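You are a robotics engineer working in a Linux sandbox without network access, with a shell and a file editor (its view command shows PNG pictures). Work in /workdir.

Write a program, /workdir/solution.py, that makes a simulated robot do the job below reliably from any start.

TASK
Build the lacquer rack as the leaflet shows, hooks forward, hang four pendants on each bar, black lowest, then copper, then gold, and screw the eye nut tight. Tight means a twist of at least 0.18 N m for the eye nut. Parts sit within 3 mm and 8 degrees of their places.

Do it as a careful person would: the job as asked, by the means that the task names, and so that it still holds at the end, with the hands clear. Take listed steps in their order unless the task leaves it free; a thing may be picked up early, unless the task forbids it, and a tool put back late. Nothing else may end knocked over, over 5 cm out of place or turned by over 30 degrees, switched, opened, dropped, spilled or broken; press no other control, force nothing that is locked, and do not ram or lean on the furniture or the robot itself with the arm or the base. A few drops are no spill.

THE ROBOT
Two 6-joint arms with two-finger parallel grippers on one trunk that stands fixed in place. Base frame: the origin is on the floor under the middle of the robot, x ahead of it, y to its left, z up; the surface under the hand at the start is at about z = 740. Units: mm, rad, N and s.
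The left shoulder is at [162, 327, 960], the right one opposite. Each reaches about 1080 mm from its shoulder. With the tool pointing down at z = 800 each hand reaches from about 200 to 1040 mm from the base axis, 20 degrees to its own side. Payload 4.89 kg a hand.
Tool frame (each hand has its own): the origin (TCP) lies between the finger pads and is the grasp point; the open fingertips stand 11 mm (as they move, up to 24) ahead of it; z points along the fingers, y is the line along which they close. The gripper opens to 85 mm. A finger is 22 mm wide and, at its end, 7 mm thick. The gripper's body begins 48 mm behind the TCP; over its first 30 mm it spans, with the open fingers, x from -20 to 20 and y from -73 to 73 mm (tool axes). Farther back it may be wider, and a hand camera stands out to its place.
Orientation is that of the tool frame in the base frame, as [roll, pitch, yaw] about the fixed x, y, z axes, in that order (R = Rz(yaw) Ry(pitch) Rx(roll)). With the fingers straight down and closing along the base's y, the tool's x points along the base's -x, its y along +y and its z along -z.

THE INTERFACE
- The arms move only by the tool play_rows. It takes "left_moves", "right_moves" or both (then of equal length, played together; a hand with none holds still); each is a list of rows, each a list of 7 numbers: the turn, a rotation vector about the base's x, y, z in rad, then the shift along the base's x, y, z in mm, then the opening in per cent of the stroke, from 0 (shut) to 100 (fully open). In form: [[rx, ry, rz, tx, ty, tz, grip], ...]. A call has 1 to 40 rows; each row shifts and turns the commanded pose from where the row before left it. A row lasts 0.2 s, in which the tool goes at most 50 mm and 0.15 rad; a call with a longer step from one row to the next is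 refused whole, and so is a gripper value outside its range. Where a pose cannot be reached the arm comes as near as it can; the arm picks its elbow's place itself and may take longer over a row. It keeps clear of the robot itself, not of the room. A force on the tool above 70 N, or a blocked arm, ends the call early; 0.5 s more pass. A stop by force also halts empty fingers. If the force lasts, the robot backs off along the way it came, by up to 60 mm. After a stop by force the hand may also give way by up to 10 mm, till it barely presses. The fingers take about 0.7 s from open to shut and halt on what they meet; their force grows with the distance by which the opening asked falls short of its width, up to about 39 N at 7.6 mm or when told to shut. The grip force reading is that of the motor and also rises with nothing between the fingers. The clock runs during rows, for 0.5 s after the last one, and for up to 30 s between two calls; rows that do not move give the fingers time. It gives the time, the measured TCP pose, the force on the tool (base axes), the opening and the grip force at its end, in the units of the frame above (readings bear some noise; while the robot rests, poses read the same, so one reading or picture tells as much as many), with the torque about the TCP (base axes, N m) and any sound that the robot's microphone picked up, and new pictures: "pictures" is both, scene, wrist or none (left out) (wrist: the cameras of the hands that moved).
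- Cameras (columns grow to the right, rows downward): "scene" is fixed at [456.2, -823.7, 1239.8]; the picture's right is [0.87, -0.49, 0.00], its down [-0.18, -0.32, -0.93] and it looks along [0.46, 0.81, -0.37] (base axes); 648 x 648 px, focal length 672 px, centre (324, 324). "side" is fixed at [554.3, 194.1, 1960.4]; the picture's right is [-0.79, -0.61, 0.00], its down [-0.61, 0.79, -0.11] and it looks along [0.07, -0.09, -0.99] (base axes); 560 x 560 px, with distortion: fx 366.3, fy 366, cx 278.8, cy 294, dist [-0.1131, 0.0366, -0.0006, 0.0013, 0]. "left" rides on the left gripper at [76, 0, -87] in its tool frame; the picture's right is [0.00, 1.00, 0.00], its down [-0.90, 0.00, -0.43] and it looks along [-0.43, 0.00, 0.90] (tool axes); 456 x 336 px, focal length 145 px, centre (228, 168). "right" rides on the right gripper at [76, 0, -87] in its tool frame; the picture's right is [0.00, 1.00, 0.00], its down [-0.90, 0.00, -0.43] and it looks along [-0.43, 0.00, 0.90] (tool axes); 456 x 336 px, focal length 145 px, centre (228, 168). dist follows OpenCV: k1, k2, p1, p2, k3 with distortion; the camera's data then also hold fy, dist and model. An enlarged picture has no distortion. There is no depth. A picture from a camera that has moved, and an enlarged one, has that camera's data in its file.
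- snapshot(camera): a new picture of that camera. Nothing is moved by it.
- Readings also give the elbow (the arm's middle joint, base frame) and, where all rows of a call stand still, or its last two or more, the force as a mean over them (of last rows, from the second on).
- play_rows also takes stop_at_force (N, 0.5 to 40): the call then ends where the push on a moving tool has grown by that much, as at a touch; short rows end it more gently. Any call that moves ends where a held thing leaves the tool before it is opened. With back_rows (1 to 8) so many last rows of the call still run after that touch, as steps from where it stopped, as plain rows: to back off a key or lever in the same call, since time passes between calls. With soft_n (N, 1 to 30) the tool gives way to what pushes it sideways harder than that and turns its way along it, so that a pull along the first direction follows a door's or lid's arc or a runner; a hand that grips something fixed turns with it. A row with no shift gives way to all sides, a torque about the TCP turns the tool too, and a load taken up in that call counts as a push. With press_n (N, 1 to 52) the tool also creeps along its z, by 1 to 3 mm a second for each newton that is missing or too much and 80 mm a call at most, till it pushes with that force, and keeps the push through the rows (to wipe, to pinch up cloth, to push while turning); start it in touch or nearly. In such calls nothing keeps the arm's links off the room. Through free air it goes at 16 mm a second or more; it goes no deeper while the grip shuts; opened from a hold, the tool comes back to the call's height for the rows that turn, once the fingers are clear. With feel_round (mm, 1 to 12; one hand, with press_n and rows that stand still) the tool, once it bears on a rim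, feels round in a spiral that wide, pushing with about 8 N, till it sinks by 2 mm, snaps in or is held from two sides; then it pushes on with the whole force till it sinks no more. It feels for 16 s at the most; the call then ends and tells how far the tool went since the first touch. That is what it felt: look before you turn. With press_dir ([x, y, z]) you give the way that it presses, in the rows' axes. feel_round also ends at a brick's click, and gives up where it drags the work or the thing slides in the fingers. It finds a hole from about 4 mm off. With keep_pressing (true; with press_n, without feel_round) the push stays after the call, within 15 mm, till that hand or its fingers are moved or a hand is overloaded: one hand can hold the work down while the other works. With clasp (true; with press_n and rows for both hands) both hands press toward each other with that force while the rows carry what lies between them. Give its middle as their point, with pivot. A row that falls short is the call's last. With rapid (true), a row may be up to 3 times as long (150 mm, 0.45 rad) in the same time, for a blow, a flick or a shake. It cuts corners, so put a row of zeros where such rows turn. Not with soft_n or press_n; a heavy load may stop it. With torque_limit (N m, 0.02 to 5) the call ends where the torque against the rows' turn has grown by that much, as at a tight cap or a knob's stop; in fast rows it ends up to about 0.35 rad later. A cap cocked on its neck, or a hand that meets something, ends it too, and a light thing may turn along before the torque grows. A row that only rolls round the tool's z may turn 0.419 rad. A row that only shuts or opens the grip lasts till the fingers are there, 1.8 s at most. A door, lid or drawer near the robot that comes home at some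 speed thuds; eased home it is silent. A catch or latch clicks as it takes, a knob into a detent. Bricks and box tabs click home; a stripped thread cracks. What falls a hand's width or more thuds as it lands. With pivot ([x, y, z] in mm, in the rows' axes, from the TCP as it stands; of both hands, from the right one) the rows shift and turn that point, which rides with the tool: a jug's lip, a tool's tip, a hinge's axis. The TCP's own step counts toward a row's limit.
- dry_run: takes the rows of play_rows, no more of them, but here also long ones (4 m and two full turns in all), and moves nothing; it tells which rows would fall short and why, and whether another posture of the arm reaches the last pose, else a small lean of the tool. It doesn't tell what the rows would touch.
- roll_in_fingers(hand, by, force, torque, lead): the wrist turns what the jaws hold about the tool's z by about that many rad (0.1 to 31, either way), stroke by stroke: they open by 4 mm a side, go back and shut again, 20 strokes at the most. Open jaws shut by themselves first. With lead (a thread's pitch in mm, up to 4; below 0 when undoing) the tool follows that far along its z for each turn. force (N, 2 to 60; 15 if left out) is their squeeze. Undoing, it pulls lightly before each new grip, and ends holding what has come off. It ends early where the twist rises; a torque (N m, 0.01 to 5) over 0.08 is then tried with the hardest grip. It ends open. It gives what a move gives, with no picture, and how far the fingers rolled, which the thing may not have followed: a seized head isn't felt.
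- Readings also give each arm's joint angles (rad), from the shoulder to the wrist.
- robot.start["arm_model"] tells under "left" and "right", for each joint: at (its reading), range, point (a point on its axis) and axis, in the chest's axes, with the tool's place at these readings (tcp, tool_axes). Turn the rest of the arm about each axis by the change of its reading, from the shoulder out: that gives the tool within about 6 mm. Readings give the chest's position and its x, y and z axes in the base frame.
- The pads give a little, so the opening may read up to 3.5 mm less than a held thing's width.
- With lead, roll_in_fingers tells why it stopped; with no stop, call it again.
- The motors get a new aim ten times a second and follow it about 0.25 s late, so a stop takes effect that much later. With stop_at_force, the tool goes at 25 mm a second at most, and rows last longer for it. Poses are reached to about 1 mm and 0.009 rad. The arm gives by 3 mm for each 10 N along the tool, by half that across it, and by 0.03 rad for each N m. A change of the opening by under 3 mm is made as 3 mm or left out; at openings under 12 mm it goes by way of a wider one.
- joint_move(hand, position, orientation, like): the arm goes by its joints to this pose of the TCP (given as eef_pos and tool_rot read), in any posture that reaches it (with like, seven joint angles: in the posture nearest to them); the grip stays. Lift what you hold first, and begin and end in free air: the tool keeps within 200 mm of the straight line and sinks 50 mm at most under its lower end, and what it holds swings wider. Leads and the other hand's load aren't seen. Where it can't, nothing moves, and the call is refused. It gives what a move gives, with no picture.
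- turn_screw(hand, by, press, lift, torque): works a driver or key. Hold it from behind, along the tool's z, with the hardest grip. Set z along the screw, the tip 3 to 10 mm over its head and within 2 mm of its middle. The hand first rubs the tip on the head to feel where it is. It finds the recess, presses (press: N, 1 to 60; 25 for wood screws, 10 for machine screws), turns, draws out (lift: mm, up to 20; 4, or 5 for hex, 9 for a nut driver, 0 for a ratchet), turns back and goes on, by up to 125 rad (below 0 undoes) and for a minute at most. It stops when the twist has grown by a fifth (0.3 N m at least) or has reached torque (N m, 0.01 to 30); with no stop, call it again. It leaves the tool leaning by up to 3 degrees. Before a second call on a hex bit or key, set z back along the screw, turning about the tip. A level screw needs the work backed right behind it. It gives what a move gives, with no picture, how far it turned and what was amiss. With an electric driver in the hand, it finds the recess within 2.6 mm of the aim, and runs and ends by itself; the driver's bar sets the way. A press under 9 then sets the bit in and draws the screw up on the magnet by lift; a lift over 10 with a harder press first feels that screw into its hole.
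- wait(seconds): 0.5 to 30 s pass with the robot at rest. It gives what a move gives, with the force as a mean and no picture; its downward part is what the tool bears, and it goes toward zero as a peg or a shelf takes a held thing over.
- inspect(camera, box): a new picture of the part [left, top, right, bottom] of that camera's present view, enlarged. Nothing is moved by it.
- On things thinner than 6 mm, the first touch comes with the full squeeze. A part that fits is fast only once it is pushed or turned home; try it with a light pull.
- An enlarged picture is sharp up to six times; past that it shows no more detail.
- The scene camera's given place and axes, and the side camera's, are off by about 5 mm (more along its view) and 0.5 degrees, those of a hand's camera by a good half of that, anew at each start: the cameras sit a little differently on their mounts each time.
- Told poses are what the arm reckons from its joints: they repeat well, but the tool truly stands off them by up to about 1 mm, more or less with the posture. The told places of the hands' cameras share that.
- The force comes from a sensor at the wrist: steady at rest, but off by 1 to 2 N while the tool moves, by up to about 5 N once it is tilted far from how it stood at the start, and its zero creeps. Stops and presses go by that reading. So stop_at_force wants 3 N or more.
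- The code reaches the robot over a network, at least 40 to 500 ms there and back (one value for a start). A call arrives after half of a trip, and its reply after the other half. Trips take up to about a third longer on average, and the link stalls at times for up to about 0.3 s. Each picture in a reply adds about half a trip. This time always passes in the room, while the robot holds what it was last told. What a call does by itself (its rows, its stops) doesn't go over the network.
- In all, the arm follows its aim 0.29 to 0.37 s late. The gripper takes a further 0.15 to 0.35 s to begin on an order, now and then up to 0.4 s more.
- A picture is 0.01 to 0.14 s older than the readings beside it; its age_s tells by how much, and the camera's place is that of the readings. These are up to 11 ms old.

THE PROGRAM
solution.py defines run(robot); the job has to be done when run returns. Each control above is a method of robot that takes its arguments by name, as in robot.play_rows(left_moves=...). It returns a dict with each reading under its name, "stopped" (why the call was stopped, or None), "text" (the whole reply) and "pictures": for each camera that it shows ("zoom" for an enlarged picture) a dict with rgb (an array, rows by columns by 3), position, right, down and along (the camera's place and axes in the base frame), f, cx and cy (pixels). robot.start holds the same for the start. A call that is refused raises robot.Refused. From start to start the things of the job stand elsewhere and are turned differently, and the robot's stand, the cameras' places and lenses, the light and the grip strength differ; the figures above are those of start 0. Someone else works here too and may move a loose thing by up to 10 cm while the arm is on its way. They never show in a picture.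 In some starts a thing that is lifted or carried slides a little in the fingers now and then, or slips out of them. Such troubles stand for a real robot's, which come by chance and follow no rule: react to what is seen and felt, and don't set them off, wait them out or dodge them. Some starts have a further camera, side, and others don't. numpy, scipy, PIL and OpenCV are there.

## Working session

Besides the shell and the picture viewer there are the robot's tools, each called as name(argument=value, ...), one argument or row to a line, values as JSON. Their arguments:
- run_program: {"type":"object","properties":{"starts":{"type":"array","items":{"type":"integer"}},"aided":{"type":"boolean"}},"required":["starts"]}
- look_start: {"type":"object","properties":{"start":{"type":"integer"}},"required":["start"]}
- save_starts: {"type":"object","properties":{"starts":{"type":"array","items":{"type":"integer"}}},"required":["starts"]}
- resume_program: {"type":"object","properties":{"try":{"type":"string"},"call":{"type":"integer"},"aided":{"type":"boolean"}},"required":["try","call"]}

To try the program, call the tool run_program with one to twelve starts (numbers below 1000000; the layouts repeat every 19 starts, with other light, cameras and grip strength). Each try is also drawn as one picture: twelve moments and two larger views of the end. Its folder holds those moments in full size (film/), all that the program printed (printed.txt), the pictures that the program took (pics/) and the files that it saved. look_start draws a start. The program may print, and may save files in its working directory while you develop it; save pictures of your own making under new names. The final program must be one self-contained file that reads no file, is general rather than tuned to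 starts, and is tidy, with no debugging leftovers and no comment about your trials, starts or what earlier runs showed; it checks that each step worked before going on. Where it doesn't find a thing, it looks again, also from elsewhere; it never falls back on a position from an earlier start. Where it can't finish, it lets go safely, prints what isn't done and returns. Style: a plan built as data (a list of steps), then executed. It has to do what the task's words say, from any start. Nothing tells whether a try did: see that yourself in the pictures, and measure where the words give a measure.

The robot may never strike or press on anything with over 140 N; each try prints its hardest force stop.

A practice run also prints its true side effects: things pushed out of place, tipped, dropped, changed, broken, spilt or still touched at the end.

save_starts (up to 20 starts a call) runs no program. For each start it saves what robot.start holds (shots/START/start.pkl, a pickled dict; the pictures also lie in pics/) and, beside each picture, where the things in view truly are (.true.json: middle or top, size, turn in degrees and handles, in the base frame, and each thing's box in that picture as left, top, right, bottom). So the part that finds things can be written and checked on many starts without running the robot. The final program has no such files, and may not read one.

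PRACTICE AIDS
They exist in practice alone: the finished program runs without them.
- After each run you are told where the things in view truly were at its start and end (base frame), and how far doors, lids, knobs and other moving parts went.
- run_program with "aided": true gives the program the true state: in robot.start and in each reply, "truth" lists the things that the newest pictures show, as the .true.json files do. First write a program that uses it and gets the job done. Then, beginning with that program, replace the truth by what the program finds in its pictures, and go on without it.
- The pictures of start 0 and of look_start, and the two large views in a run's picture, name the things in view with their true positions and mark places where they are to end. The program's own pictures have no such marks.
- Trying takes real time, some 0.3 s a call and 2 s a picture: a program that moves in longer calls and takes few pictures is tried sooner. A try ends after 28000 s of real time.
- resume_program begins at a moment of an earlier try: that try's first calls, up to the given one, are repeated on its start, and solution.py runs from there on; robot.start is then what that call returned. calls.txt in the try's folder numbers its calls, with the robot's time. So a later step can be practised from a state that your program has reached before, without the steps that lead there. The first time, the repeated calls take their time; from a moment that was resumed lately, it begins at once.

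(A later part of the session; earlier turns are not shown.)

```bash
cd /workdir && cat dev/src/55_space.py dev/src/60_moves.py
```

```text
# ---------------------------------------------------------------- keeping clear

TRAVEL_ROOM = 15.0
BLOCKED = -100.0
ROW_SHIFT, ROW_TURN = 45.0, 0.125

# Places of the right hand (x, y, z, yaw, lean, roll); the left one mirrors them. The first is also where they wait.
LOOKOUTS = ((500, -410, 1050, 0, 0, 0), (510, -160, 1050, 0, 0, 0), (680, -190, 1050, 75, 45, 0),
            (730, -160, 1050, 0, 0, 0), (720, -430, 1050, 0, 0, 0), (880, -430, 1080, 0, 20, -140),
            (860, -170, 1080, 15, 20, -140))
LOOKOUT_SHIFTS = ((0, 0, 0), (-45, -35, 10), (-20, 25, 25))


def lookout(hand, place, shift=(0, 0, 0)):
    x, y, z, yaw, lean, roll = place
    mirror = -SIDE[hand]
    return Pose((vec(x, y, z) + shift) * (1, mirror, 1), tool(mirror * yaw, lean, mirror * roll))


def home(hand):
    return lookout(hand, LOOKOUTS[0])


def link_balls(hand, pose):
    """Middles and radii of balls that enclose the arm from the elbow to the gripper, or None out of reach."""
    posture = arm_posture(hand, pose)
    if posture is None:
        return None
    (elbow, forearm, knee, wrist), along = posture[1], pose.R[:, 2]
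    side, step = unit(knee - forearm), unit(wrist - knee)
    rods = [(elbow, forearm, 14, 45), (forearm - 20 * side, knee + 10 * side, 8, 44),
            (knee - 12 * step, wrist + 12 * step, 6, 44), (wrist - 20 * along, wrist + 70 * along, 5, 44)]
    return (np.vstack([np.linspace(a, b, count) for a, b, count, _ in rods]),
            np.concatenate([np.full(count, radius) for *_, count, radius in rods]))


def chart(hand, pose):
    """A tool pose as place, lean and yaw. Straight lines in these numbers keep the wrist within its range."""
    axis = np.cross(-Z, pose.R[:, 2])
    lean = unit(axis + 1e-12) * math.atan2(np.linalg.norm(axis), -pose.R[2, 2])
    yaw = heading(-Rotation.from_rotvec(-lean).apply(pose.R[:, 0]))
    posture = arm_posture(hand, pose, slack=0.15)
    unwound = -SIDE[hand] * np.degrees(posture[0][0] - posture[0][5]) if posture else 0.0
    return np.r_[pose.p, lean[:2], np.radians(unwound + wrap(yaw - unwound))]


def unchart(place):
    return Pose(place[:3], Rotation.from_rotvec(np.r_[place[3:5], 0]).as_matrix() @ tool(np.degrees(place[5])))


def rows_between(a, b):
    return np.maximum(np.linalg.norm((b - a)[..., :3], axis=-1) / ROW_SHIFT, np.linalg.norm((b - a)[..., 3:], axis=-1) / ROW_TURN)


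@dataclass
class Load:
    """A shape that rides with the tool."""
    shape: Shape
    pose: Pose


class Space:
    """What one arm has to keep clear of: the bench, all on it and the other arm."""

    def __init__(self, world, hand, other_pose, without=None, extra=()):
        balls, radii = link_balls(OTHER[hand], other_pose)
        spokes = np.vstack([np.eye(3), -np.eye(3)])[:, None] * (radii[:, None] + 30)
        clouds = [world.clutter, (balls + spokes).reshape(-1, 3), other_pose @ (1.3 * hand_shape(85).corners), *extra]
        clouds += [thing.pose @ thing.shape.skin for thing in world.things if thing is not without]
        points = np.vstack(clouds)
        self.hand, self.points = hand, points[np.argsort(points[:, 0])]
        self.tall = cKDTree(thin_out(points[points[:, 2] > TABLE + 30], 8.0))

    def distance(self, shape, pose, limit):
        corners = pose @ shape.corners
        low, high = corners.min(0) - limit, corners.max(0) + limit
        near = self.points[slice(*np.searchsorted(self.points[:, 0], (low[0], high[0])))]
        near = near[(near[:, 1] > low[1]) & (near[:, 1] < high[1]) & (near[:, 2] > low[2]) & (near[:, 2] < high[2])]
        return shape.distance((near - pose.p) @ pose.R, limit)

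    def room(self, pose, gap, load=None, limit=TRAVEL_ROOM):
        """How near arm, hand and load come to anything, up to a limit. Fingers and load may come near the bench."""
        links = link_balls(self.hand, pose)
        if links is None:
            return BLOCKED
        (balls, radii), hand = links, hand_shape(round(gap))
        corners, fingers = pose @ hand.corners, hand.corners[:, 2] > -30
        x, y, _ = np.vstack([corners, balls[14:] - radii[14:, None] * X]).T
        if corners[fingers, 2].min() < TABLE + 0.5 or ((x < TRUNK_FRONT) & (np.abs(y) < TRUNK_SIDE)).any():
            return BLOCKED
        room = min(limit, corners[~fingers, 2].min() - TABLE, (balls[:, 2] - radii).min() - TABLE - 10,
                   (self.tall.query(balls, distance_upper_bound=120)[0] - radii).min() - 8)
        room = self.distance(hand, pose, room)
        return self.distance(load.shape, pose @ load.pose, room) if load else room

    def along(self, poses, gap):
        """The least room of the empty hand on the straight stretches through some poses."""
        room = TRAVEL_ROOM
        for a, b in zip(poses, poses[1:]):
            for share in np.linspace(1, 0, int(np.linalg.norm(b.p - a.p) / 25) + 2):
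                room = self.room(Pose(a.p + share * (b.p - a.p), a.R), gap, limit=room)
                if room <= 0:
                    return room
        return room

    def route(self, start, goal, gap, load, margin):
        """The poses at the corners of the quickest way to a goal that keeps a margin, or None."""
        @functools.lru_cache(maxsize=None)
        def room(place):
            return self.room(unchart(np.array(place)), gap, load, margin)

        def passable(a, b):
            need = max(min(room(a), room(b)) - 1.5, -3)
            count = int(3 * rows_between(np.array(a), np.array(b))) + 1
            order = sorted(range(1, count), key=lambda i: -(i & -i))
            return all(room(tuple(np.add(a, np.subtract(b, a) * i / count))) >= need for i in order)

        def exits(place):
            back, inwards = -unchart(place).R[:, 2], unit((ARM_BASE[self.hand] - place[:3]) * (1, 1, 0))
            rises = [0, 35, 80, 140] + [rise for rise in vec(1030, 1090) - place[2] if rise > 160 or 0 < rise < 70]
            shifts = [rise * Z for rise in rises] + [70 * back, 160 * back, 100 * inwards + 50 * Z, 200 * inwards + 120 * Z]
            return [place + np.r_[shift, 0, 0, 0] for shift in shifts]

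        a, b = chart(self.hand, start), chart(self.hand, goal)
        ways_out, ways_in = exits(a), exits(b)
        stops = [np.r_[u[:3] + rise * Z, v[3:]] for u, v in ((a, b), (b, a)) for rise in (35, 90)]
        stops += [np.r_[x, SIDE[self.hand] * y, z, turned_to] for x in (380, 560, 740) for y in (-100, 120, 330)
                  for z in (930, 1080) for turned_to in (a[3:], b[3:], (a + b)[3:] / 2)]
        places = np.array([b, *ways_in, *ways_out, *stops])
        first_out, to_go = 1 + len(ways_in), rows_between(places, b)
        queue = [(rows_between(a, places[i]) + to_go[i], i, [tuple(a)]) for i in range(first_out, first_out + len(ways_out))]
        heapq.heapify(queue)
        reached = set()
        while queue:
            cost, i, way = heapq.heappop(queue)
            place = tuple(places[i])
            if i in reached or i and room(place) < margin or not passable(way[-1], place):
                continue
            way = way + [place] * (place != way[-1])
            if i == 0:
                return [unchart(np.array(place)) for place in way[1:]] or [goal]
            reached.add(i)
            costs = cost - to_go[i] + rows_between(places[i], places) + 1.5 + to_go
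            for j in set(range(i >= first_out, len(places))) - reached:
                heapq.heappush(queue, (costs[j], j, way))
        return None


# ---------------------------------------------------------------- grips and moves

APPROACH = 75.0
LEAST_ROOM = 1.5
FINISHED_RACK = Piece(box((-10, 35), (-140, 140), (0, POST_TOP))).skin(8.0)


@dataclass(eq=False)
class Grip:
    pose: Pose       # the tool in the thing's frame
    width: float     # of the thing between the pads, or None where it will turn as the fingers shut
    opening: float   # on the way in and out
    cost: float = 0.0
    sink: float = 0.0   # how much lower the fingertips feel for what the thing lies on


def grip_at(point, rotation, behind_tips, width, opening, cost=0.0, aside=0.0):
    """A grip that has a point of the thing some way behind the fingertips."""
    in_tool = vec(aside, 0, fingertip(width or 20) - behind_tips)
    return Grip(Pose(point - rotation @ in_tool, rotation), width, opening, cost)


def pinches():
    """Grips from any side on the nut as it lies; across the ring they stay above it."""
    lying = RESTS["nut"][0].pose
    grips = []
    for yaw, lean, roll in itertools.product(range(0, 360, 15), (0, 25, 33, 38, 42, 52), (0, 180)):
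        askew, R = abs(wrap(2 * yaw)) / 2, tool(yaw, lean, roll)
        lowest = max(3 * math.cos(math.radians(lean)) + 8 * math.sin(math.radians(lean)), 9 if lean == 0 else 0)
        point = lying @ vec(0, 0, 5.5)
        point[2] = max(point[2], lowest + (14 if askew > 40 else 3))
        grip = grip_at(point, R, 9 if lean == 0 else 3, None, 38 if askew < 20 else 46, askew / 10 + lean / 25)
        grips.append(Grip(lying.inverse() @ grip.pose, grip.width, grip.opening, grip.cost))
    return grips


def rim_grip(spin, lean, roll, cost):
    """A grip across a pendant that lies flat, with the lowest corners of the pads; `lean` is from its face."""
    corner = 0 if lean == 90 else -11 * math.cos(math.radians(roll))
    grip = grip_at(turn(X, spin) @ (0.7, 0, 1), turn(X, spin) @ tool(180, lean, roll), 0, 50, 60, cost, corner)
    return replace(grip, sink=3.5)


ROLLS = (0, 180)
# For each kind: the grips that can fit it to the rack, then those that can bring it to where the former work.
GRIPS = {
    "foot": [[grip_at((0, 0, 70), tool(yaw, lean), 10, width, 36, width - 8 + (lean - 40) / 4)
              for yaw, width in ((90, 8), (-90, 8), (0, 16), (180, 16)) for lean in (40, 48)]],
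    "sleeve": [[grip_at((0, 0, 36), tool(0, lean, roll), depth, 26, 42, cost)
                for lean, roll, depth, cost in ((40, 0, 10, 0), (48, 0, 10, 2), (54, 180, 10, 4), (48, 0, 3, 5), (56, 0, 4, 5))],
               [grip_at((0, 0, 36), tool(0, lean, roll), 6 - (lean == 70), 26, 38, abs(wrap(4 * lean)) / 80)
                for lean in (0, 20, 40, 54, 70, 90) for roll in ROLLS]],
    "bar": [[grip_at((0, 0, 14.5), tool(yaw, 40), 6.5, 22, 38) for yaw in (90, -90)],
            [grip_at((0, 0, 12), tool(yaw, lean, roll), 4.5 if lean else 9, 22, 36, lean / 20)
             for yaw in (90, -90) for lean in (0, 20, 40) for roll in ROLLS] +
            [grip_at((18, y, 9.5), tool(180, lean), 0, 5, 21, 5 + abs(lean - 35) / 4) for y in HOOKS[:2] for lean in (25, 35, 42)]],
    "pendant": [[grip_at((0, 0, 0), tool(180, lean, roll), 4.5, 50, 60, cost, aside=6 if roll else -6)
                 for lean, roll, cost in ((15, 0, 0), (24, 0, 3), (8, 0, 4), (17, 180, 5), (6, 180, 6), (-8, 180, 7))] +
                [rim_grip(spin, lean, 0, 6 + abs(spin) / 10 + (60 - lean) / 10) for spin in (0, -20, 20) for lean in (60, 50)],
                [rim_grip(spin, lean, roll, (90 - lean) / 10) for spin in range(0, 360, 20)
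                 for lean, roll in ((90, 0), (70, 0), (70, 180), (52, 0))]],
    "nut": [[grip_at((0, 0, 4.5), tool(90), 0, 26, 44)],
            [grip_at((0, 0, 5), tool(0, 65.6, 180), 4, 26, 46), grip_at((0, 0, 5), tool(0, 56.6), 4, 26, 46, 2)] +
            [grip_at((0, 0, 4 + lean / 6), tool(90, lean, roll), 0, 26, 44, lean / 20) for lean in (0, 20, 40) for roll in ROLLS],
            pinches()],
}
SPINS = [Pose(R=turn(Z, yaw)) for yaw in range(0, 360, 15)]
# The turns that leave a kind of thing looking the same.
TWINS = {"foot": SPINS[:1], "bar": SPINS[:1], "pendant": SPINS[::12], "nut": SPINS[::12],
         "sleeve": SPINS + [Pose(SLEEVE_LENGTH * Z, turn(X, 180)) @ spin for spin in SPINS]}
LIFT = {"pendant": 55.0, "foot": 12.0}
ALMOST_UPRIGHT = Pose(R=turn(Y, 13))


def backed(pose, distance):
    return pose + -distance * pose.R[:, 2]


def levelled(kind, R):
    """The nearest turn in which a thing rests on the bench."""
    up = max((R @ twin.R @ rest.pose.R[2] for rest in RESTS[kind] for twin in TWINS[kind]), key=lambda up: up[2])
    return turn(np.cross(up, Z) + 1e-9, angle(up, Z)) @ R


def way_in(kind, seat):
    """The poses through which a thing comes to its seat in the rack."""
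    if kind == "pendant":
        hole = ((75, 15), (44, 14.5), (33, 13), (21, 4), (20.5, -2.5))
        return [seat @ Pose(vec(forward, 0, height - EYE_HEIGHT) - HUNG) for forward, height in hole]
    return [seat + (LIFT["foot"] if kind == "foot" else TABLE + STUD_TOP + 4 - seat.p[2]) * Z, seat]


def way_out(kind, pose):
    """Where the hand goes when it has let go of a thing in the rack."""
    if kind == "pendant":
        return pose + (20 * Z - 50 * unit(pose.R[:, 2] * (1, 1, 0)))
    return backed(pose, APPROACH)


@dataclass(eq=False)
class Move:
    thing: Thing
    hand: str
    grip: Grip
    twin: Pose           # the turn of the thing's frame that the grip refers to
    score: float
    target: Pose = None  # where the thing is to go
    origin: Pose = None  # where it was gripped
    held: Pose = None    # the thing in the tool's frame, once it is gripped


def strain(hand, pose):
    """A cost for postures near the arm's limits."""
    joints = arm_posture(hand, pose)[0]
    return 3 * ramp(np.minimum(joints - JOINT_LOW, JOINT_HIGH - joints), 0.5, 0).max()


class Planner:
    """Chooses hand, grip and target for one thing."""

    def __init__(self, world, thing, rack_finished=False):
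        self.world, self.thing, self.kind, self.site = world, thing, thing.kind, world.site
        extra = [self.site @ FINISHED_RACK] * rack_finished
        self.spaces = {hand: Space(world, hand, home(OTHER[hand]), thing, extra) for hand in HANDS}

    def later(self):
        return Planner(self.world, self.thing, rack_finished=True)

    def pick_room(self, hand, grip, pose):
        """The room for gripping the thing at a pose, or for leaving it there."""
        at, space = pose @ grip.pose, self.spaces[hand]
        if at.R[2, 2] > -0.5:
            return BLOCKED
        room = space.room(at, grip.width or 20)
        if room >= LEAST_ROOM:
            room = min(room, space.along([backed(at, APPROACH), at], grip.opening))
        if room >= LEAST_ROOM:
            room = space.room(at + LIFT.get(self.kind, 20) * Z, grip.width or 20, limit=room)
        return room

    def picks(self, grips, pose):
        for hand, grip, twin in itertools.product(HANDS, grips, TWINS[self.kind]):
            room = self.pick_room(hand, grip, pose @ twin)
            if room >= LEAST_ROOM:
                score = min(room, 12) - grip.cost - strain(hand, pose @ twin @ grip.pose)
                yield Move(self.thing, hand, grip, twin, score - (SIDE[hand] * pose.p[1] < 0))

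    def best_picks(self, grips):
        return sorted(self.picks(grips, self.thing.pose), key=lambda move: -move.score)

    def seatings(self, hand, grip, seat):
        """Scores and poses of the ways to bring the thing to its seat with a grip."""
        space = self.spaces[hand]
        for twin in SPINS if self.kind in ("sleeve", "nut") else SPINS[:1]:
            sliding = [self.thing.pose + LIFT["foot"] * Z] if self.kind == "foot" else []
            poses = [pose @ twin @ grip.pose for pose in sliding + way_in(self.kind, seat)]
            room = space.along(poses, grip.width)
            if room >= LEAST_ROOM:
                room = min(room, space.along([way_out(self.kind, poses[-1]), poses[-1]], grip.opening))
            if room >= LEAST_ROOM:
                facing = abs(wrap(np.degrees(chart(hand, poses[0])[5])))
                yield min(room, 12) - max(strain(hand, pose) for pose in poses) - facing / 60, seat @ twin

    def direct(self, seat):
        """The best move that takes the thing from where it is to its seat, or None."""
        moves, seatings = [], {}
        for move in self.best_picks(GRIPS[self.kind][0]):
            key = move.hand, move.grip
            if key not in seatings:
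                seatings[key] = max(self.seatings(move.hand, move.grip, seat), key=lambda pair: pair[0], default=None)
                if seatings[key]:
                    score, target = seatings[key]
                    way = np.linalg.norm((target.p - self.thing.pose.p)[:2])
                    moves.append(replace(move, score=move.score + score - way / 80, target=target))
        return max(moves, key=lambda move: move.score, default=None)

    def free_places(self, lie, avoid):
        """Poses on free bench that the work doesn't need, for the thing as it is turned in `lie`, the nearest first."""
        taken = [thing.pose @ thing.shape.skin for thing in self.world.things if thing is not self.thing]
        taken += [stand.pose @ Piece(STAND_AREA).skin(8.0) for stand in self.world.all("stand")]
        taken += [piece.skin(8.0) for piece in self.world.work_space.pieces]
        taken = np.vstack(taken + [thing.pose.p + Piece(turned((100, 0), (100, 9))).skin(8.0) for thing in avoid])
        away = cKDTree(thin_out(taken[:, :2], 5.0)).query(FLOOR[..., :2], distance_upper_bound=100)[0]
        away = np.minimum(away, self.world.elbow_room - 20)
        outline_ = thin_out((self.thing.shape.skin @ lie.T)[:, :2], 10.0)
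        middles = FLOOR[::4, ::4][away[::4, ::4] > 30]
        places = []
        for yaw in range(0, 360, 30):
            cells = (middles[:, None, :2] + outline_ @ turn(Z, yaw)[:2, :2].T - FLOOR[0, 0, :2]) / (3 * CELL)
            room = ndimage.map_coordinates(away, np.moveaxis(cells, -1, 0), order=0).min(1)
            cost = np.linalg.norm(middles - self.thing.pose.p, axis=1) + abs(wrap(yaw)) / 3 - 4 * np.minimum(room, 50)
            places += [(c, Pose(middle, turn(Z, yaw) @ lie)) for c, middle, r in zip(cost, middles, room) if r > 24]
        return [pose for _, pose in sorted(places, key=lambda pair: pair[0])]

    def resting(self, pose, grip):
        """The pose raised or lowered till the thing, or else a finger, comes down on the bench."""
        lowest = min((pose @ self.thing.shape.corners)[:, 2].min(),
                     (pose @ grip.pose @ hand_shape(round(grip.width or 20)).corners)[:, 2].min() - 1)
        return pose + (TABLE - lowest) * Z

    @functools.lru_cache(maxsize=None)
    def fits(self, hand, grip):
        """Whether a hand can bring the thing to the rack with a grip."""
        return self.kind != "bar" or any(self.seatings(hand, grip, self.site @ Pose((PLATE_TOP + SLEEVE_LENGTH) * Z)))

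    def handy(self, pose, level=0):
        """Whether a grip of a level will work well on the thing at a pose, however far the rack has grown."""
        return any(pick.score > 8 and self.fits(pick.hand, pick.grip) for pick in self.later.picks(GRIPS[self.kind][level], pose))

    def relocation(self, level, avoid=()):
        """A move with grips of a level to a free place, far from some things, where the level before works; or None."""
        stand_up = self.kind == "nut" and level == 1 and self.thing.pose.R[2, 2] < 0.5
        picks = self.best_picks(GRIPS[self.kind][level])
        for move in [move for move in picks if move in [other for other in picks if other.hand == move.hand][:3]]:
            lie = ALMOST_UPRIGHT.R if stand_up else levelled(self.kind, (self.thing.pose @ move.twin).R)
            for place in self.free_places(lie, avoid)[:1500]:
                target = self.resting(place, move.grip)
                if arm_posture(move.hand, target @ move.grip.pose, slack=-0.2) is None:
                    continue
                rest = flat(*target.p[:2]) if stand_up else target
                if self.pick_room(move.hand, move.grip, target) >= 7 and self.handy(rest, level - 1):
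                    return replace(move, target=target)
        return None
```

```bash
cd /workdir && cat dev/src/70_arm.py; sed -n 1,230p dev/src/80_job.py
```

```text
# ---------------------------------------------------------------- the arms in motion

STROKE = 85.0
FINEST_PIXEL = 0.3   # mm; the shapes aren't known any better


class Trouble(Exception):
    """A step didn't go as it should; it is tried again after a new look."""


class Arm:
    """One arm with its gripper and camera."""

    def __init__(self, robot, hand, readings):
        self.robot, self.hand, self.readings = robot, hand, readings
        self.lens = robot.start["pictures"][hand]
        self.opening, self.mount, self.calibration, self.bench = STROKE, NOMINAL_MOUNT, 0.0, None

    @property
    def pose(self):
        turned_by = Rotation.from_euler("xyz", self.readings[f"{self.hand}_tool_rot"])
        return Pose(self.readings[f"{self.hand}_eef_pos"], turned_by.as_matrix())

    @property
    def gap(self):
        return self.readings[f"{self.hand}_finger_gap"]

    def call(self, control, **arguments):
        """Runs a control of the robot and tells why it stopped, if it did."""
        try:
            reply = getattr(self.robot, control)(**arguments)
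        except self.robot.Refused as refusal:
            raise Trouble(f"{control} was refused: {refusal}") from None
        self.readings.update(reply)
        return reply["stopped"]

    def row(self, step=np.zeros(6)):
        return [*map(float, step[3:]), *map(float, step[:3]), min(100.0, 100 * self.opening / STROKE)]

    def rows(self, poses, pace=1.0, pause=True):
        """Rows that lead through poses on straight stretches."""
        rows, here = [], self.pose
        for pose in poses:
            a, b = chart(self.hand, here), chart(self.hand, pose)
            for place in np.linspace(a, b, int(rows_between(a, b) / pace) + 2)[1:]:
                rows.append(self.row(here.step_to(unchart(place))))
                here = unchart(place)
            rows += [self.row()] * pause
        return rows

    def play(self, rows, **options):
        for first in range(0, len(rows), 40):
            if stopped := self.call("play_rows", **{f"{self.hand}_moves": rows[first:first + 40]}, **options):
                return stopped
        return None

    def go(self, poses, pace=1.0):
        """Moves through free air."""
        stopped = self.play(self.rows(poses, pace))
        if stopped or np.linalg.norm(self.pose.p - poses[-1].p) > 12:
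            raise Trouble(f"the {self.hand} hand didn't get there: {stopped or 'out of reach'}")

    def feel(self, poses, force, pace=0.25):
        """Moves gently, up to a touch."""
        return self.play(self.rows(poses, pace, pause=False), stop_at_force=force)

    def press(self, force, **options):
        """Creeps on till the tool pushes with a force."""
        return self.play([self.row()] * 5, press_n=force, **options)

    def set_opening(self, opening):
        self.opening = opening
        self.play([self.row()])

    def enlarge(self, box_):
        return self.robot.inspect(camera=self.hand, box=[int(round(edge)) for edge in box_])["pictures"]["zoom"]

    def view(self, box_):
        return View(self.enlarge(box_), self.pose @ self.mount, self.pose, self.gap, self.bench)

    def look(self, points, margin=12.0):
        """A view that is enlarged round some points."""
        local = (self.pose @ self.mount).inverse() @ points
        depth = np.maximum(local[:, 2:], 20)
        pixels = np.vstack([(local[:, :2] + side * margin) / depth for side in (-1, 1)])
        pixels = np.clip(pixels * self.lens["f"] + (self.lens["cx"], self.lens["cy"]), 0, PICTURE_SIZE)
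        finest = min(6.0, np.median(depth) / FINEST_PIXEL / self.lens["f"])
        size = PICTURE_SIZE * min(1.0, max(1 / finest, *(np.ptp(pixels, axis=0) / PICTURE_SIZE)))
        corner = np.clip((pixels.min(0) + pixels.max(0) - size) / 2, 0, PICTURE_SIZE - size)
        return self.view([*corner, *(corner + size)])

    def calibrate(self):
        """Finds the camera's place on the hand; the fingers must be open."""
        mount, quality = calibrate_mount(self.enlarge((114, 140, 342, 308)))
        if quality > self.calibration:
            self.mount, self.calibration = mount, quality


# ---------------------------------------------------------------- the job

TIGHT = 0.28
TRIES = 7
# How far a thing may be from its seat and still count as seated, in the form of `freedoms`.
PLAY = {"sleeve": dict(x=1.5, y=1.5, z=1.5), "bar": dict(x=0.7, y=0.7, z=1.5, rx=1, rz=1),
        "pendant": dict(x=1.5, y=1.5, z=2.5, rx=2, ry=3, rz=4), "nut": dict(x=0.7, y=0.7, z=1.5)}


class Job:
    """Carries out the steps of the plan."""

    def __init__(self, robot):
        readings = dict(robot.start)
        self.arms = {hand: Arm(robot, hand, readings) for hand in HANDS}
        self.world, self.surveys = World(), 0
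        self.carrying = None   # the move whose thing is in a hand
        self.fitting = None    # the thing and seat of a fitting that has begun and isn't checked yet

    # ------------------------------------------------ getting about

    def space(self, hand, without=None):
        return Space(self.world, hand, self.arms[OTHER[hand]].pose, without)

    def travel(self, arm, goal, opening=None, first=(), move=None):
        """Takes a free way to a pose after some fixed first poses, with the thing of a move in the hand or empty."""
        gap = arm.gap if opening is None else opening
        load = move and Load(move.thing.shape, move.held)
        space, start = self.space(arm.hand, move and move.thing), (arm.pose, *first)[-1]
        way = space.route(start, goal, gap, load, TRAVEL_ROOM) or space.route(start, goal, gap, load, TRAVEL_ROOM / 3)
        if way is None:
            raise Trouble(f"there is no free way for the {arm.hand} hand")
        if opening is not None:
            arm.opening = opening
        arm.go([*first, *way])

    def park(self, hand):
        if np.linalg.norm(self.arms[hand].pose.p - home(hand).p) > 15:
            self.travel(self.arms[hand], home(hand))

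    def move_both(self, poses):
        rows = {hand: self.arms[hand].rows([poses[hand]]) for hand in HANDS}
        length = max(map(len, rows.values()))
        moves = {f"{hand}_moves": rows[hand] + [self.arms[hand].row()] * (length - len(rows[hand])) for hand in HANDS}
        if stopped := self.arms["left"].call("play_rows", **moves):
            raise Trouble(f"the hands didn't get to their lookouts: {stopped}")

    # ------------------------------------------------ looking

    def survey(self):
        """Views of the whole bench by both hands, from other places each time."""
        shift = LOOKOUT_SHIFTS[self.surveys % len(LOOKOUT_SHIFTS)]
        self.surveys += 1
        views = {hand: [] for hand in HANDS}
        for arm in self.arms.values():
            arm.opening = STROKE
        for place in LOOKOUTS:
            self.move_both({hand: lookout(hand, place, shift) for hand in HANDS})
            for hand, arm in self.arms.items():
                if arm.calibration < 0.75:
                    arm.calibrate()
                views[hand].append(arm.view((85, 0, 370, 210)))
        for place in LOOKOUTS[-2], LOOKOUTS[0]:
            self.move_both({hand: lookout(hand, place) for hand in HANDS})
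        for hand, arm in self.arms.items():
            arm.bench = bench_colour(views[hand])
            for view in views[hand]:
                view.camera, view.bench = view.hand_pose @ arm.mount, arm.bench
        return views["left"] + views["right"]

    def refit(self, thing, views, free, least=0.5):
        """Measures a thing anew and tells whether it was seen."""
        found = fit(thing.shape, thing.colour, thing.pose, views, free, self.world.around(thing))
        if found.match >= least:
            thing.pose = found.pose
        return found.match >= least

    def see_resting(self, arm, thing, spread=3.0):
        """Measures a thing that rests on the bench or in its slot."""
        size = np.linalg.norm(thing.shape.corners[:, :2], axis=1).max()
        free = freedoms(x=spread, y=spread, rz=min(np.degrees(spread / size), 2 * spread))
        if thing.kind == "pendant" and abs(thing.pose.R[2, 0]) < 0.3:
            free = freedoms(thing.pose.R, x=1.5, y=2, z=0.5, rx=3, ry=2)
        elif thing.kind == "sleeve" and abs(thing.pose.R[2, 2]) > 0.5:
            free = free[:2]
        return self.refit(thing, [arm.look(thing.pose @ thing.shape.corners, 10 + 2 * spread)], free)

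    def see_held(self, move):
        """Measures where a thing sits between the fingers now."""
        arm, thing = self.arms[move.hand], move.thing
        if arm.gap < move.grip.width - 4:
            raise Trouble(f"the {thing.name} has left the fingers")
        thing.pose = arm.pose @ move.held
        free = freedoms(arm.pose.R, x=1.5, z=1.5, ry=2.5)
        if thing.kind in ("nut", "pendant"):
            free = np.vstack([free, freedoms(thing.pose.R, **{"rz" if thing.kind == "nut" else "rx": 3})])
        self.refit(thing, [arm.look(thing.pose @ thing.shape.corners)], free, 0.35)
        move.held = arm.pose.inverse() @ thing.pose

    def see_post(self, arm, thing):
        """How far the post's top stands from where it is believed to be."""
        foot = self.world.foot
        view = arm.look(foot.pose @ box((-8, 8), (-8, 8), (POST_TOP - 25, STUD_TOP)))
        others = [(other.shape, other.pose) for other in {thing, *self.world.rack} - {foot}]
        across = unit(np.cross(Z, foot.pose.p - view.camera.p))
        free = np.array([np.r_[1.5 * across, 0, 0, 0], np.r_[0.7 * Z, 0, 0, 0]])
        found = fit(SHAPES["post"], "steel", foot.pose, [view], free, others)
        return (found.pose.p - foot.pose.p) * (1, 1, 0) * (found.match > 0.25)

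    def see_seated(self, thing, seat, views):
        """Enters a thing in the rack if the views show it at a seat, and tells whether they do."""
        pose = self.world.foot.pose @ seat
        thing.pose = Pose(pose.p, thing.pose.R) if thing.kind == "nut" else pose
        thing.seat = seat if self.refit(thing, views, freedoms(pose.R, **PLAY[thing.kind]), 0.35) else None
        return bool(thing.seat)

    def measure_rack(self, spread=2.0):
        """Measures the foot and its post from both sides."""
        foot, whole, close = self.world.foot, [], []
        for hand in sorted(HANDS, key=lambda hand: np.linalg.norm(self.arms[hand].pose.p - foot.pose.p)):
            arm, top = self.arms[hand], foot.pose @ box((-8, 8), (-8, 8), (POST_TOP - 30, STUD_TOP))
            self.park(OTHER[hand])
            self.travel(arm, backed(Pose(top.mean(0) + 45 * Z, tool(-45 * SIDE[hand], 30)), 70), 60)
            whole.append(arm.look(foot.pose @ foot.shape.corners, 10 + 2 * spread))
            close.append(arm.look(top, 10 + 2 * spread))
        stack = [(thing.shape, thing.pose) for thing in self.world.rack if thing is not foot]
        found = fit(foot.shape, foot.colour, foot.pose, whole, freedoms(x=spread, y=spread, rz=spread / 2), stack)
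        post = fit(SHAPES["post"], "steel", found.pose, close, freedoms(x=1, y=1), stack)
        if found.match < 0.5:
            raise Trouble("the foot isn't where it should be")
        self.world.shift_rack(post.pose if post.match > 0.25 else found.pose)

    def view_rack(self):
        """A view of the whole rack by each hand, from the side."""
        foot, views = self.world.foot.pose, []
        for hand in HANDS:
            arm, space = self.arms[hand], Space(self.world, hand, home(OTHER[hand]))
            yaws = sorted(range(-30, 100, 10), key=lambda yaw: abs(yaw - 45) / 100 - abs(turn(Z, -SIDE[hand] * yaw)[:, 0] @ foot.R[:, 0]))
            poses = [Pose(foot.p + turn(Z, -SIDE[hand] * yaw) @ (-120, 0, 270), tool(-SIDE[hand] * yaw, 45)) for yaw in yaws]
            if pose := next((pose for pose in poses if space.room(pose, STROKE) >= TRAVEL_ROOM), None):
                self.park(OTHER[hand])
                self.travel(arm, pose, STROKE)
                views.append(arm.look(foot @ box((0, 20), (-140, 140), (PLATE_TOP, STUD_TOP))))
        return views

    # ------------------------------------------------ picking up and putting down

    def pick(self, move):
        arm, thing, grip = self.arms[move.hand], move.thing, move.grip
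        self.park(OTHER[move.hand])
        thing.pose = thing.pose @ move.twin
        self.travel(arm, backed(thing.pose @ grip.pose, APPROACH), grip.opening)
        if not self.see_resting(arm, thing):
            raise Trouble(f"the {thing.name} isn't where it was")
        at = thing.pose @ grip.pose
        arm.feel([backed(at, APPROACH - 25), at] + [at + -grip.sink * Z] * bool(grip.sink), 10)
        arrived = np.linalg.norm(arm.pose.p - at.p) < 2.5 + grip.sink
        if arrived:
            arm.set_opening(0)
        if not arrived or (abs(arm.gap - grip.width) > 3.5 if grip.width else arm.gap < 4):
            arm.set_opening(grip.opening)
            arm.go([backed(at, APPROACH)], 0.5)
            raise Trouble(f"the fingers missed the {thing.name}" if arrived else f"something is in the way at the {thing.name}")
        move.held = grip.pose.inverse() + (at.p - arm.pose.p) @ at.R * (1, 0, 1)
        move.origin, self.carrying = thing.pose, move

    def carry(self, move, pose):
        arm = self.arms[move.hand]
        lift = max(0.0, move.origin.p[2] + LIFT.get(move.thing.kind, 20) - (arm.pose @ move.held).p[2])
        self.travel(arm, pose @ move.held.inverse(), first=[arm.pose + lift * Z] * bool(lift), move=move)

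    def let_go(self, move):
        arm = self.arms[move.hand]
        move.thing.pose = arm.pose @ move.held
        arm.set_opening(move.grip.opening)
        self.carrying = None

    def set_down(self, move, pose):
        """Carries a thing to a pose on the bench and leaves it there."""
        arm, at = self.arms[move.hand], pose @ move.held.inverse()
        self.carry(move, pose + LIFT.get(move.thing.kind, 20) * Z)
        arm.feel([at + -1.0 * Z], 10)
        if arm.pose.p[2] > at.p[2] + 5:
            raise Trouble(f"something is under the {move.thing.name}")
        arm.go([arm.pose + 0.7 * Z])
        self.let_go(move)
        arm.go([backed(arm.pose, APPROACH)])
        move.thing.pose = pose

    def relocate(self, move):
        arm, thing = self.arms[move.hand], move.thing
        self.pick(move)
        self.set_down(move, move.target)
        if thing.kind == "nut":
            near = np.linalg.norm((BENCH - move.target.p)[..., :2], axis=-1) < 55
            view = arm.look(move.target.p[None], 60)
            found = [one for one in search([view], "nut", "gold", near, 2, self.world.around(thing)) if one.match > 0.55]
            thing.pose = found[0].pose if found else thing.pose
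        else:
            thing.pose = thing.pose + (TABLE - (thing.pose @ thing.shape.corners)[:, 2].min()) * Z
            found = self.see_resting(arm, thing, 4)
        if not found:
            raise Trouble(f"the {thing.name} didn't stay where it was put")

    def bring_nearer(self, things):
        """Moves one of some things to a free place from which it is easier to take, or else what blocks it."""
        beside = [other for other in self.world.loose if other.kind != "pendant" and other not in things
                  and min(other.shape.distance(other.pose.inverse() @ thing.pose.p[None], 100) for thing in things) < 100]
        for group, avoid in ((things, ()), (beside, things)):
            for level, thing in itertools.product((1, 2), group):
                if level < len(GRIPS[thing.kind]) and (move := Planner(self.world, thing).relocation(level, avoid)):
                    return self.relocate(move)
        raise Trouble(f"no grip on the {things[0].name} is free")

    # ------------------------------------------------ fitting things to the rack

    def aim(self, move, aside):
        """Brings a thing near the stud and measures both. Gives the tool's poses over the stud and at the seat."""
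        over, seat = way_in(move.thing.kind, move.target)
        self.carry(move, over + aside)
        self.see_held(move)
        shift = self.see_post(self.arms[move.hand], move.thing)
        return (over + shift) @ move.held.inverse(), (seat + shift) @ move.held.inverse()

    def thread(self, move):
        """Slides a sleeve or a bar down the post."""
        arm, thing = self.arms[move.hand], move.thing
        over, seat = self.aim(move, move.target.R @ (-24, 0, 6) if thing.kind == "bar" else 3 * Z)
```

```bash
cd /workdir && sed -n 230,440p dev/src/80_job.py; cat dev/mock.py; cat dev/x/trace.py dev/x/rec.py
```

```text
        over, seat = self.aim(move, move.target.R @ (-24, 0, 6) if thing.kind == "bar" else 3 * Z)
        arm.go([over + 2 * Z], 0.4)
        here = over
        for _ in range(3):
            arm.feel([here, Pose((*here.p[:2], seat.p[2] - 3), here.R)], 15)
            if arm.pose.p[2] < seat.p[2] + 2.5:
                break
            if arm.pose.p[2] > over.p[2] - 28:
                arm.press(10, feel_round=4, press_dir=[0, 0, -1])
            here = arm.pose + -Z
        else:
            arm.go([Pose((*arm.pose.p[:2], over.p[2] + 20), arm.pose.R)], 0.2)
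            raise Trouble(f"the {thing.name} doesn't slide down the post")
        self.let_go(move)
        arm.go([way_out(thing.kind, arm.pose)])

    def hang(self, move):
        """Hangs a pendant on its hook."""
        arm, foot = self.arms[move.hand], self.world.foot.pose
        bar = min((bar for bar in self.world.rack if bar.kind == "bar"), key=lambda bar: abs(bar.pose.p[2] - move.target.p[2]))
        bar.pose = foot @ bar.seat
        hook = bar.pose.inverse() @ move.target
        self.carry(move, way_in("pendant", move.target)[0])
        self.see_held(move)
        view = arm.look(bar.pose @ hook @ box((-25, 15), (-90, 90), (10, 26)))
        if not self.refit(bar, [view], freedoms(bar.pose.R, rx=1.5, rz=0.5, y=0.5)):
            raise Trouble("the bar isn't where it was")
        seat = Pose((bar.pose @ hook).p, move.target.R)
        path = [pose @ move.held.inverse() for pose in way_in("pendant", seat)]
        arm.feel(path[1:], 8, 0.12)
        if np.linalg.norm(arm.pose.p - path[-1].p) > 5:
            arm.go([pose for pose in path[:0:-1] if pose.p[2] > arm.pose.p[2]] + path[:1], 0.2)
            raise Trouble(f"the {move.thing.name} doesn't go over its hook")
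        self.let_go(move)
        arm.go([way_out("pendant", arm.pose)], 0.6)

    def screw(self, move):
        """Sets the nut on the stud and turns it tight."""
        arm = self.arms[move.hand]
        over, seat = self.aim(move, 4 * Z - 16 * (move.target @ move.held.inverse()).R[:, 0])
        arm.go([over + -2 * Z], 0.3)
        arm.press(8, feel_round=4)
        if arm.pose.p[2] > over.p[2] - 7:
            arm.go([over + 10 * Z], 0.3)
            raise Trouble("the nut doesn't find the stud")
        for _ in range(8):
            if stopped := arm.call("roll_in_fingers", hand=move.hand, by=31, lead=1, torque=TIGHT, force=20):
                break
        arm.opening = arm.gap
        height = arm.pose.p[2] - seat.p[2]
        self.let_go(move)
        arm.go([backed(arm.pose, APPROACH)])
        if not stopped or "twist" not in stopped or abs(height) > 3:
            raise Trouble(f"the nut isn't tight on the top bar: {stopped}")

    # ------------------------------------------------ steps

    def withdraw(self):
        """Puts back what a hand still holds, and takes both hands to where they wait."""
        if move := self.carrying:
            arm = self.arms[move.hand]
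            if arm.gap > 3 and move.thing.kind != "foot":
                self.carrying = None
                with contextlib.suppress(Trouble):
                    self.set_down(move, move.origin)
            self.let_go(move)
        for hand in HANDS:
            self.park(hand)
        return True

    def take_stock(self):
        """Empties the hands and finds out where everything is."""
        if self.surveys:
            self.withdraw()
        views = self.survey()
        if self.world.rack:
            self.measure_rack()
            self.check_rack(strict=False)
            self.withdraw()
        self.world.read(views)
        if self.world.lacking():
            self.world.read(views + self.survey())
        if not self.world.all("foot") or not self.world.all("stand"):
            raise Trouble("the foot or the stands aren't in sight")
        return True

    def clear_site(self):
        space = self.world.work_space
        in_the_way = [thing for thing in self.world.loose if space.distance(thing.pose @ thing.shape.skin) < 8]
        if len(self.world.rack) > 1 or not in_the_way:
            return True
        self.bring_nearer(in_the_way)
        return False

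    def fetch_foot(self):
        """Slides the foot to the site. It is heavy, so it is held low on its post and hardly leaves the bench."""
        foot, site = self.world.foot, self.world.site
        if np.linalg.norm(foot.pose.p - site.p) < 35:
            if not foot.seat:
                self.measure_rack(8)
            foot.seat = Pose()
            return True
        move = Planner(self.world, foot).direct(site)
        if move is None:
            raise Trouble("no grip on the foot is free")
        self.pick(move)
        arm, lift = self.arms[move.hand], LIFT["foot"] * Z
        there = arm.pose + (site.p - foot.pose.p)
        arm.go([arm.pose + lift, there + lift, there], 0.17)
        self.let_go(move)
        arm.go([backed(arm.pose, APPROACH)])
        foot.pose = Pose(site.p, foot.pose.R)
        return False

    def lay_out(self):
        """Brings the parts nearer that an arm couldn't reach past the growing rack."""
        far = [thing for thing in self.world.loose if thing.kind in ("bar", "nut")
               and not Planner(self.world, thing).handy(thing.pose)]
        if len(self.world.rack) > 1 or not far:
            return True
        self.bring_nearer(sorted(far, key=lambda thing: thing.pose.p[0]))
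        return False

    def fit_part(self, kind, colour, seat):
        if any(thing.seat is seat for thing in self.world.things):
            return True
        loose = [thing for thing in self.world.loose if (thing.kind, thing.colour) == (kind, colour)]
        if not loose:
            raise Trouble(f"no loose {kind} is in sight")
        moves = [move for thing in loose if (move := Planner(self.world, thing).direct(self.world.foot.pose @ seat))]
        if not moves:
            self.bring_nearer(sorted(loose, key=lambda thing: thing.pose.p[0]))
            return False
        move = max(moves, key=lambda move: move.score)
        self.pick(move)
        self.fitting = move.thing, seat
        {"sleeve": self.thread, "bar": self.thread, "pendant": self.hang, "nut": self.screw}[kind](move)
        if kind == "nut":
            move.thing.seat = seat
        elif not self.see_seated(move.thing, seat, [self.arms[move.hand].look(move.target @ move.thing.shape.corners, 18)]):
            raise Trouble(f"the {move.thing.name} isn't seen in its place")
        self.fitting = None
        return True

    def check_rack(self, strict=True):
        """Checks that all pendants still hang, and whether a fitting that was cut short has come about."""
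        views = self.view_rack()
        doubtful = [(thing, thing.seat) for thing in self.world.rack if thing.kind == "pendant"]
        doubtful += [self.fitting] if self.fitting and self.fitting[0].kind != "nut" else []
        self.fitting = None
        gone = [thing.name for thing, seat in doubtful if not self.see_seated(thing, seat, views)]
        if gone and strict:
            raise Trouble(f"not seen on the rack: {', '.join(gone)}")
        return True


@dataclass(eq=False)
class Step:
    what: str
    action: object     # a method of Job; it tells whether the step is done, or has only come nearer
    arguments: tuple = ()


def make_plan():
    plan = [Step("find the parts", Job.take_stock), Step("clear the foot's way", Job.clear_site),
            Step("slide the foot within reach", Job.fetch_foot), Step("clear the bench round the foot", Job.clear_site),
            Step("lay the far parts within reach", Job.lay_out)]
    height = PLATE_TOP
    for tier, colour in enumerate(("black", "copper", "gold"), 1):
        plan.append(Step(f"sleeve {tier}", Job.fit_part, ("sleeve", "white", Pose(height * Z))))
        height += SLEEVE_LENGTH
        plan.append(Step(f"bar {tier}", Job.fit_part, ("bar", "green", Pose(height * Z))))
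        plan += [Step(f"{colour} pendant {number}", Job.fit_part, ("pendant", colour, Pose(HUNG + (0, y, height))))
                 for number, y in enumerate(HOOKS, 1)]
        height += HUB_HEIGHT
    return plan + [Step("eye nut", Job.fit_part, ("nut", "gold", Pose(height * Z))),
                   Step("check the rack", Job.check_rack), Step("hands clear", Job.withdraw)]


def carry_out(job, plan):
    """Works through the plan, from its top again after any trouble, and gives the steps that stay undone."""
    tries, position = collections.Counter(), 0
    while position < len(plan):
        step = plan[position]
        if tries[step] >= TRIES:
            with contextlib.suppress(Trouble):
                job.withdraw()
            break
        try:
            if step.action(job, *step.arguments):
                position += 1
                continue
        except Trouble as trouble:
            print(f"{step.what}: {trouble}")
            position = 0
        tries[step] += 1
    return plan[position:]


def run(robot):
    undone = carry_out(Job(robot), make_plan())
    print("Not done: " + ", ".join(step.what for step in undone) if undone else "The rack is built.")
"""offline planner test with perfect perception: python3 dev/mock.py LAYOUT..."""
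exec(open('/workdir/dev/common.py').read())
class Fake:
    class Refused(Exception): pass
    def __init__(s,n):
        s.start=shot(n); s.s=dict(s.start,pictures={},stopped=None); s.P={h:tpose(s.s,h) for h in HANDS}; s.n=0; s.job=None
    def play_rows(s,**kw):
        s.n+=1; s.s['stopped']=None
        for h in HANDS:
            P=s.P[h]; rows=kw.get(h+'_moves',[])
            assert len(rows)<=40
            for r in rows:
                assert np.linalg.norm(r[3:6])<=50 and np.linalg.norm(r[:3])<=.15,r
                P=P.nudged(np.r_[r[3:6],r[:3]])
                if arm_posture(h,P,.1) is None: print('   NO IK',h,P.p.round(),P.R[:,2].round(2))
            if rows:
                g=rows[-1][6]*.85; s.s[h+'_finger_gap']=g if g>0 else (s.move.grip.width or 22); n=len(rows)
            if 'feel_round' in kw and rows: P=P+-9*Z
            s.P[h]=P; s.s[h+'_eef_pos']=P.p.tolist(); s.s[h+'_tool_rot']=Rotation.from_matrix(P.R).as_euler('xyz').tolist()
        s.s['time']+=1.3+.2*n*(2 if 'stop_at_force' in kw else 1); return dict(s.s)
    def roll_in_fingers(s,hand,**kw):
        s.P[hand]=s.P[hand]+-5*Z; s.s[hand+'_eef_pos']=s.P[hand].p.tolist(); s.s['time']+=200; return dict(s.s,stopped='twist')
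def survey(self):
    for p in LOOKOUTS[:1]: self.move_both({h:lookout(h,p) for h in HANDS})
    if self.world.things:
        pickle.dump([(t.kind,t.colour,t.pose.p,t.pose.R,t.seat and t.seat.p) for t in self.world.things],open(f'/tmp/stuck{S}.pkl','wb')); raise SystemExit('RESURVEY')
    self.surveys+=1
    return []
def read(self,views):
    T,self.clutter,self.elbow_room=pickle.load(open(f'/workdir/dev/cache/W{S}.pkl','rb'))
    self.things=[Thing(k,c,Pose(p,R)) for k,c,p,R in T]
    print(f' foot yaw {heading(self.foot.pose.R[:,0]):.0f} site {self.site.p[:2].round()}',end='')
Job.survey=survey; World.read=read
import os
if os.environ.get('SITE'): SITE_A,SITE_B,SITE_C=eval(os.environ['SITE'])
Arm.look=lambda s,*a: type('V',(),dict(camera=s.pose@s.mount))
fit=lambda shape,colour,pose,*a: Fit(pose,1,1,100)
def search(views,kind,*a):
    t=R.move.target
    return [Fit(flat(*t.p[:2],77) if t.R[2,2]>.9 else t,1)]
_pick=Job.pick
def pick(self,move):
    R.move=move; t=move.thing; at=t.pose@move.twin@move.grip.pose; lv=[i for i,L in enumerate(GRIPS[t.kind]) if any(g is move.grip for g in L)][0]
    if VERB or ALL and t.kind!='pendant' and (lv or move.score<12): print(f"  {t.name} ({t.pose.p[0]:.0f},{t.pose.p[1]:.0f}) {move.hand[0]} L{lv} w{move.grip.width} lean{angle(at.R[:,2],-Z):.0f}>{heading(at.R[:,2]):.0f} s{move.score:.0f}"+('' if lv==0 else f" -> ({move.target.p[0]:.0f},{move.target.p[1]:.0f})"),end=';')
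    return _pick(self,move)
Job.pick=pick
_route=Space.route
def route(self,start,goal,gap,load=None,*a):
    r=_route(self,start,goal,gap,load,*a)
    if r is None and a[0]>10: print(' (tight route)',end='')
    elif r is None:
        print('\n  NOROUTE',self.hand,gap,[ (chart(self.hand,p)[:3].round(),np.degrees(chart(self.hand,p)[3:]).round(),round(self.room(p,gap,load),1),why(self,p,gap)) for p in (start,goal)])
    return r
Space.route=route
_tr=Trouble.__init__
def tr(self,*a):
    w=JOB.world; pickle.dump([(t.kind,t.colour,t.pose.p,t.pose.R,t.seat and t.seat.p) for t in w.things],open(f'/tmp/stuck{S}.pkl','wb'))
    raise SystemExit('TROUBLE '+a[0]+f' rack {len(w.rack)}')
Trouble.__init__=tr
_ji=Job.__init__
def ji(self,r):
    global JOB; JOB=self; _ji(self,r)
Job.__init__=ji
VERB='-v' in sys.argv; ALL='-a' in sys.argv
for S in [int(a) for a in sys.argv[1:] if a[0]!='-']:
    t=time.time(); R=Fake(S); print(f'{S}:',end='')
    try: run(R)
    except SystemExit as e: print(e)
    print(f'   [{R.n} calls, sim {R.s["time"]:.0f} s, cpu {time.time()-t:.0f} s]',flush=True)


# ---- dev harness: logs fits and moves to trace.txt
_T = open('trace.txt', 'w'); _S = dict(job=None, troubles=0, quiet=False)
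def _log(*a):
    j = _S['job']; arm = j.arms['left']
    print(f"[{arm.robot.n} {arm.readings['time']:.0f}s]", *a, file=_T, flush=True)
def _f(v, d=1): return '(' + ','.join(f'{x:.{d}f}' for x in v) + ')'
_init = Job.__init__
def _new_init(self, robot): _init(self, robot); _S['job'] = self
Job.__init__ = _new_init
_fit = fit
def fit(shape, colour, pose, views, free, others=(), **kw):
    r = _fit(shape, colour, pose, views, free, others, **kw)
    if not _S['quiet']:
        import sys
        kind = [k for k, s in SHAPES.items() if s is shape]; d = pose.step_to(r.pose)
        who = sys._getframe(1).f_code.co_name; who = sys._getframe(2).f_code.co_name if who == 'refit' else who
        _log('  fit', who, kind[0] if kind else '?', f'm{r.match:.2f} e{r.extra:.2f} n{r.count}', 'd', _f(d[:3]), _f(np.degrees(d[3:])), 'at', _f(r.pose.p), f'{heading(r.pose.R[:, 0]):.1f}')
    return r
_read = World.read
def _new_read(self, *a, **k):
    _S['quiet'] = True
    try: return _read(self, *a, **k)
    finally:
        _S['quiet'] = False
        _log('survey', [(t.name[:6], _f(t.pose.p, 0)) for t in self.things if not t.seat and t.kind not in ('pendant', 'stand')], self.lacking())
World.read = _new_read
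_pick = Job.pick
def _new_pick(self, move):
    t = move.thing; at = t.pose @ move.twin @ move.grip.pose
    _log('PICK', t.name, _f(t.pose.p, 0), move.hand, f'w{move.grip.width} lean{angle(at.R[:, 2], -Z):.0f}>{heading(at.R[:, 2]):.0f} s{move.score:.0f}', '->', _f(move.target.p, 0))
    return _pick(self, move)
Job.pick = _new_pick
_call = Arm.call
def _new_call(self, control, **kw):
    stopped = _call(self, control, **kw); r = self.readings; h = self.hand
    rows = kw.get(h + '_moves', ())
    if stopped or len(kw) > 1 or len(rows) == 1:
        _log('  ', control[:4], h[0], len(rows), {k[:5]: v for k, v in kw.items() if 'moves' not in k and k != 'hand'}, _f(r[h + '_eef_pos']), 'F', _f(r[h + '_contact_force']), 'gap', self.gap, (stopped or '')[:90])
    return stopped
Arm.call = _new_call
class _Abort(BaseException): pass
_Trouble = Trouble.__init__
def _new_trouble(self, *a):
    _log('TROUBLE', *a); _S['troubles'] += 1
    if _S['troubles'] > MAX_TROUBLES: raise _Abort('too many troubles: ' + a[0])
Trouble.__init__ = _new_trouble
MAX_TROUBLES = 4


# ---- dev harness: records every call and reply
import pickle as _pickle, time as _time, traceback as _tb, zlib as _zlib
def _pack(r):
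    r = dict(r)
    if r.get('pictures'):
        r['pictures'] = {k: dict(p, rgb=cv2.imencode('.png', p['rgb'])[1].tobytes()) for k, p in r['pictures'].items()}
    return r
class _Rec:
    def __init__(s, robot):
        s._r = robot; s.start = robot.start; s.Refused = robot.Refused
        s._f = open('rec.pkl', 'wb'); _pickle.dump(('start', {}, _pack(robot.start)), s._f); s.n = 0
    def __getattr__(s, name):
        def call(**kw):
            try:
                r = getattr(s._r, name)(**kw)
            except s.Refused as e:
                _pickle.dump((name, kw, str(e)), s._f); s._f.flush(); raise
            s.n += 1
            _pickle.dump((name, kw, _pack(r)), s._f); s._f.flush()
            return r
        return call
_run = run
def run(robot):
    t = _time.time(); r = _Rec(robot)
    try: _run(r)
    except _Abort as e: print('ABORT', e)
    finally: print(f'[{r.n} calls, wall {_time.time()-t:.0f} s, cpu {_time.process_time():.0f} s, began {_time.strftime("%H:%M:%S", _time.gmtime(t))}]')
```

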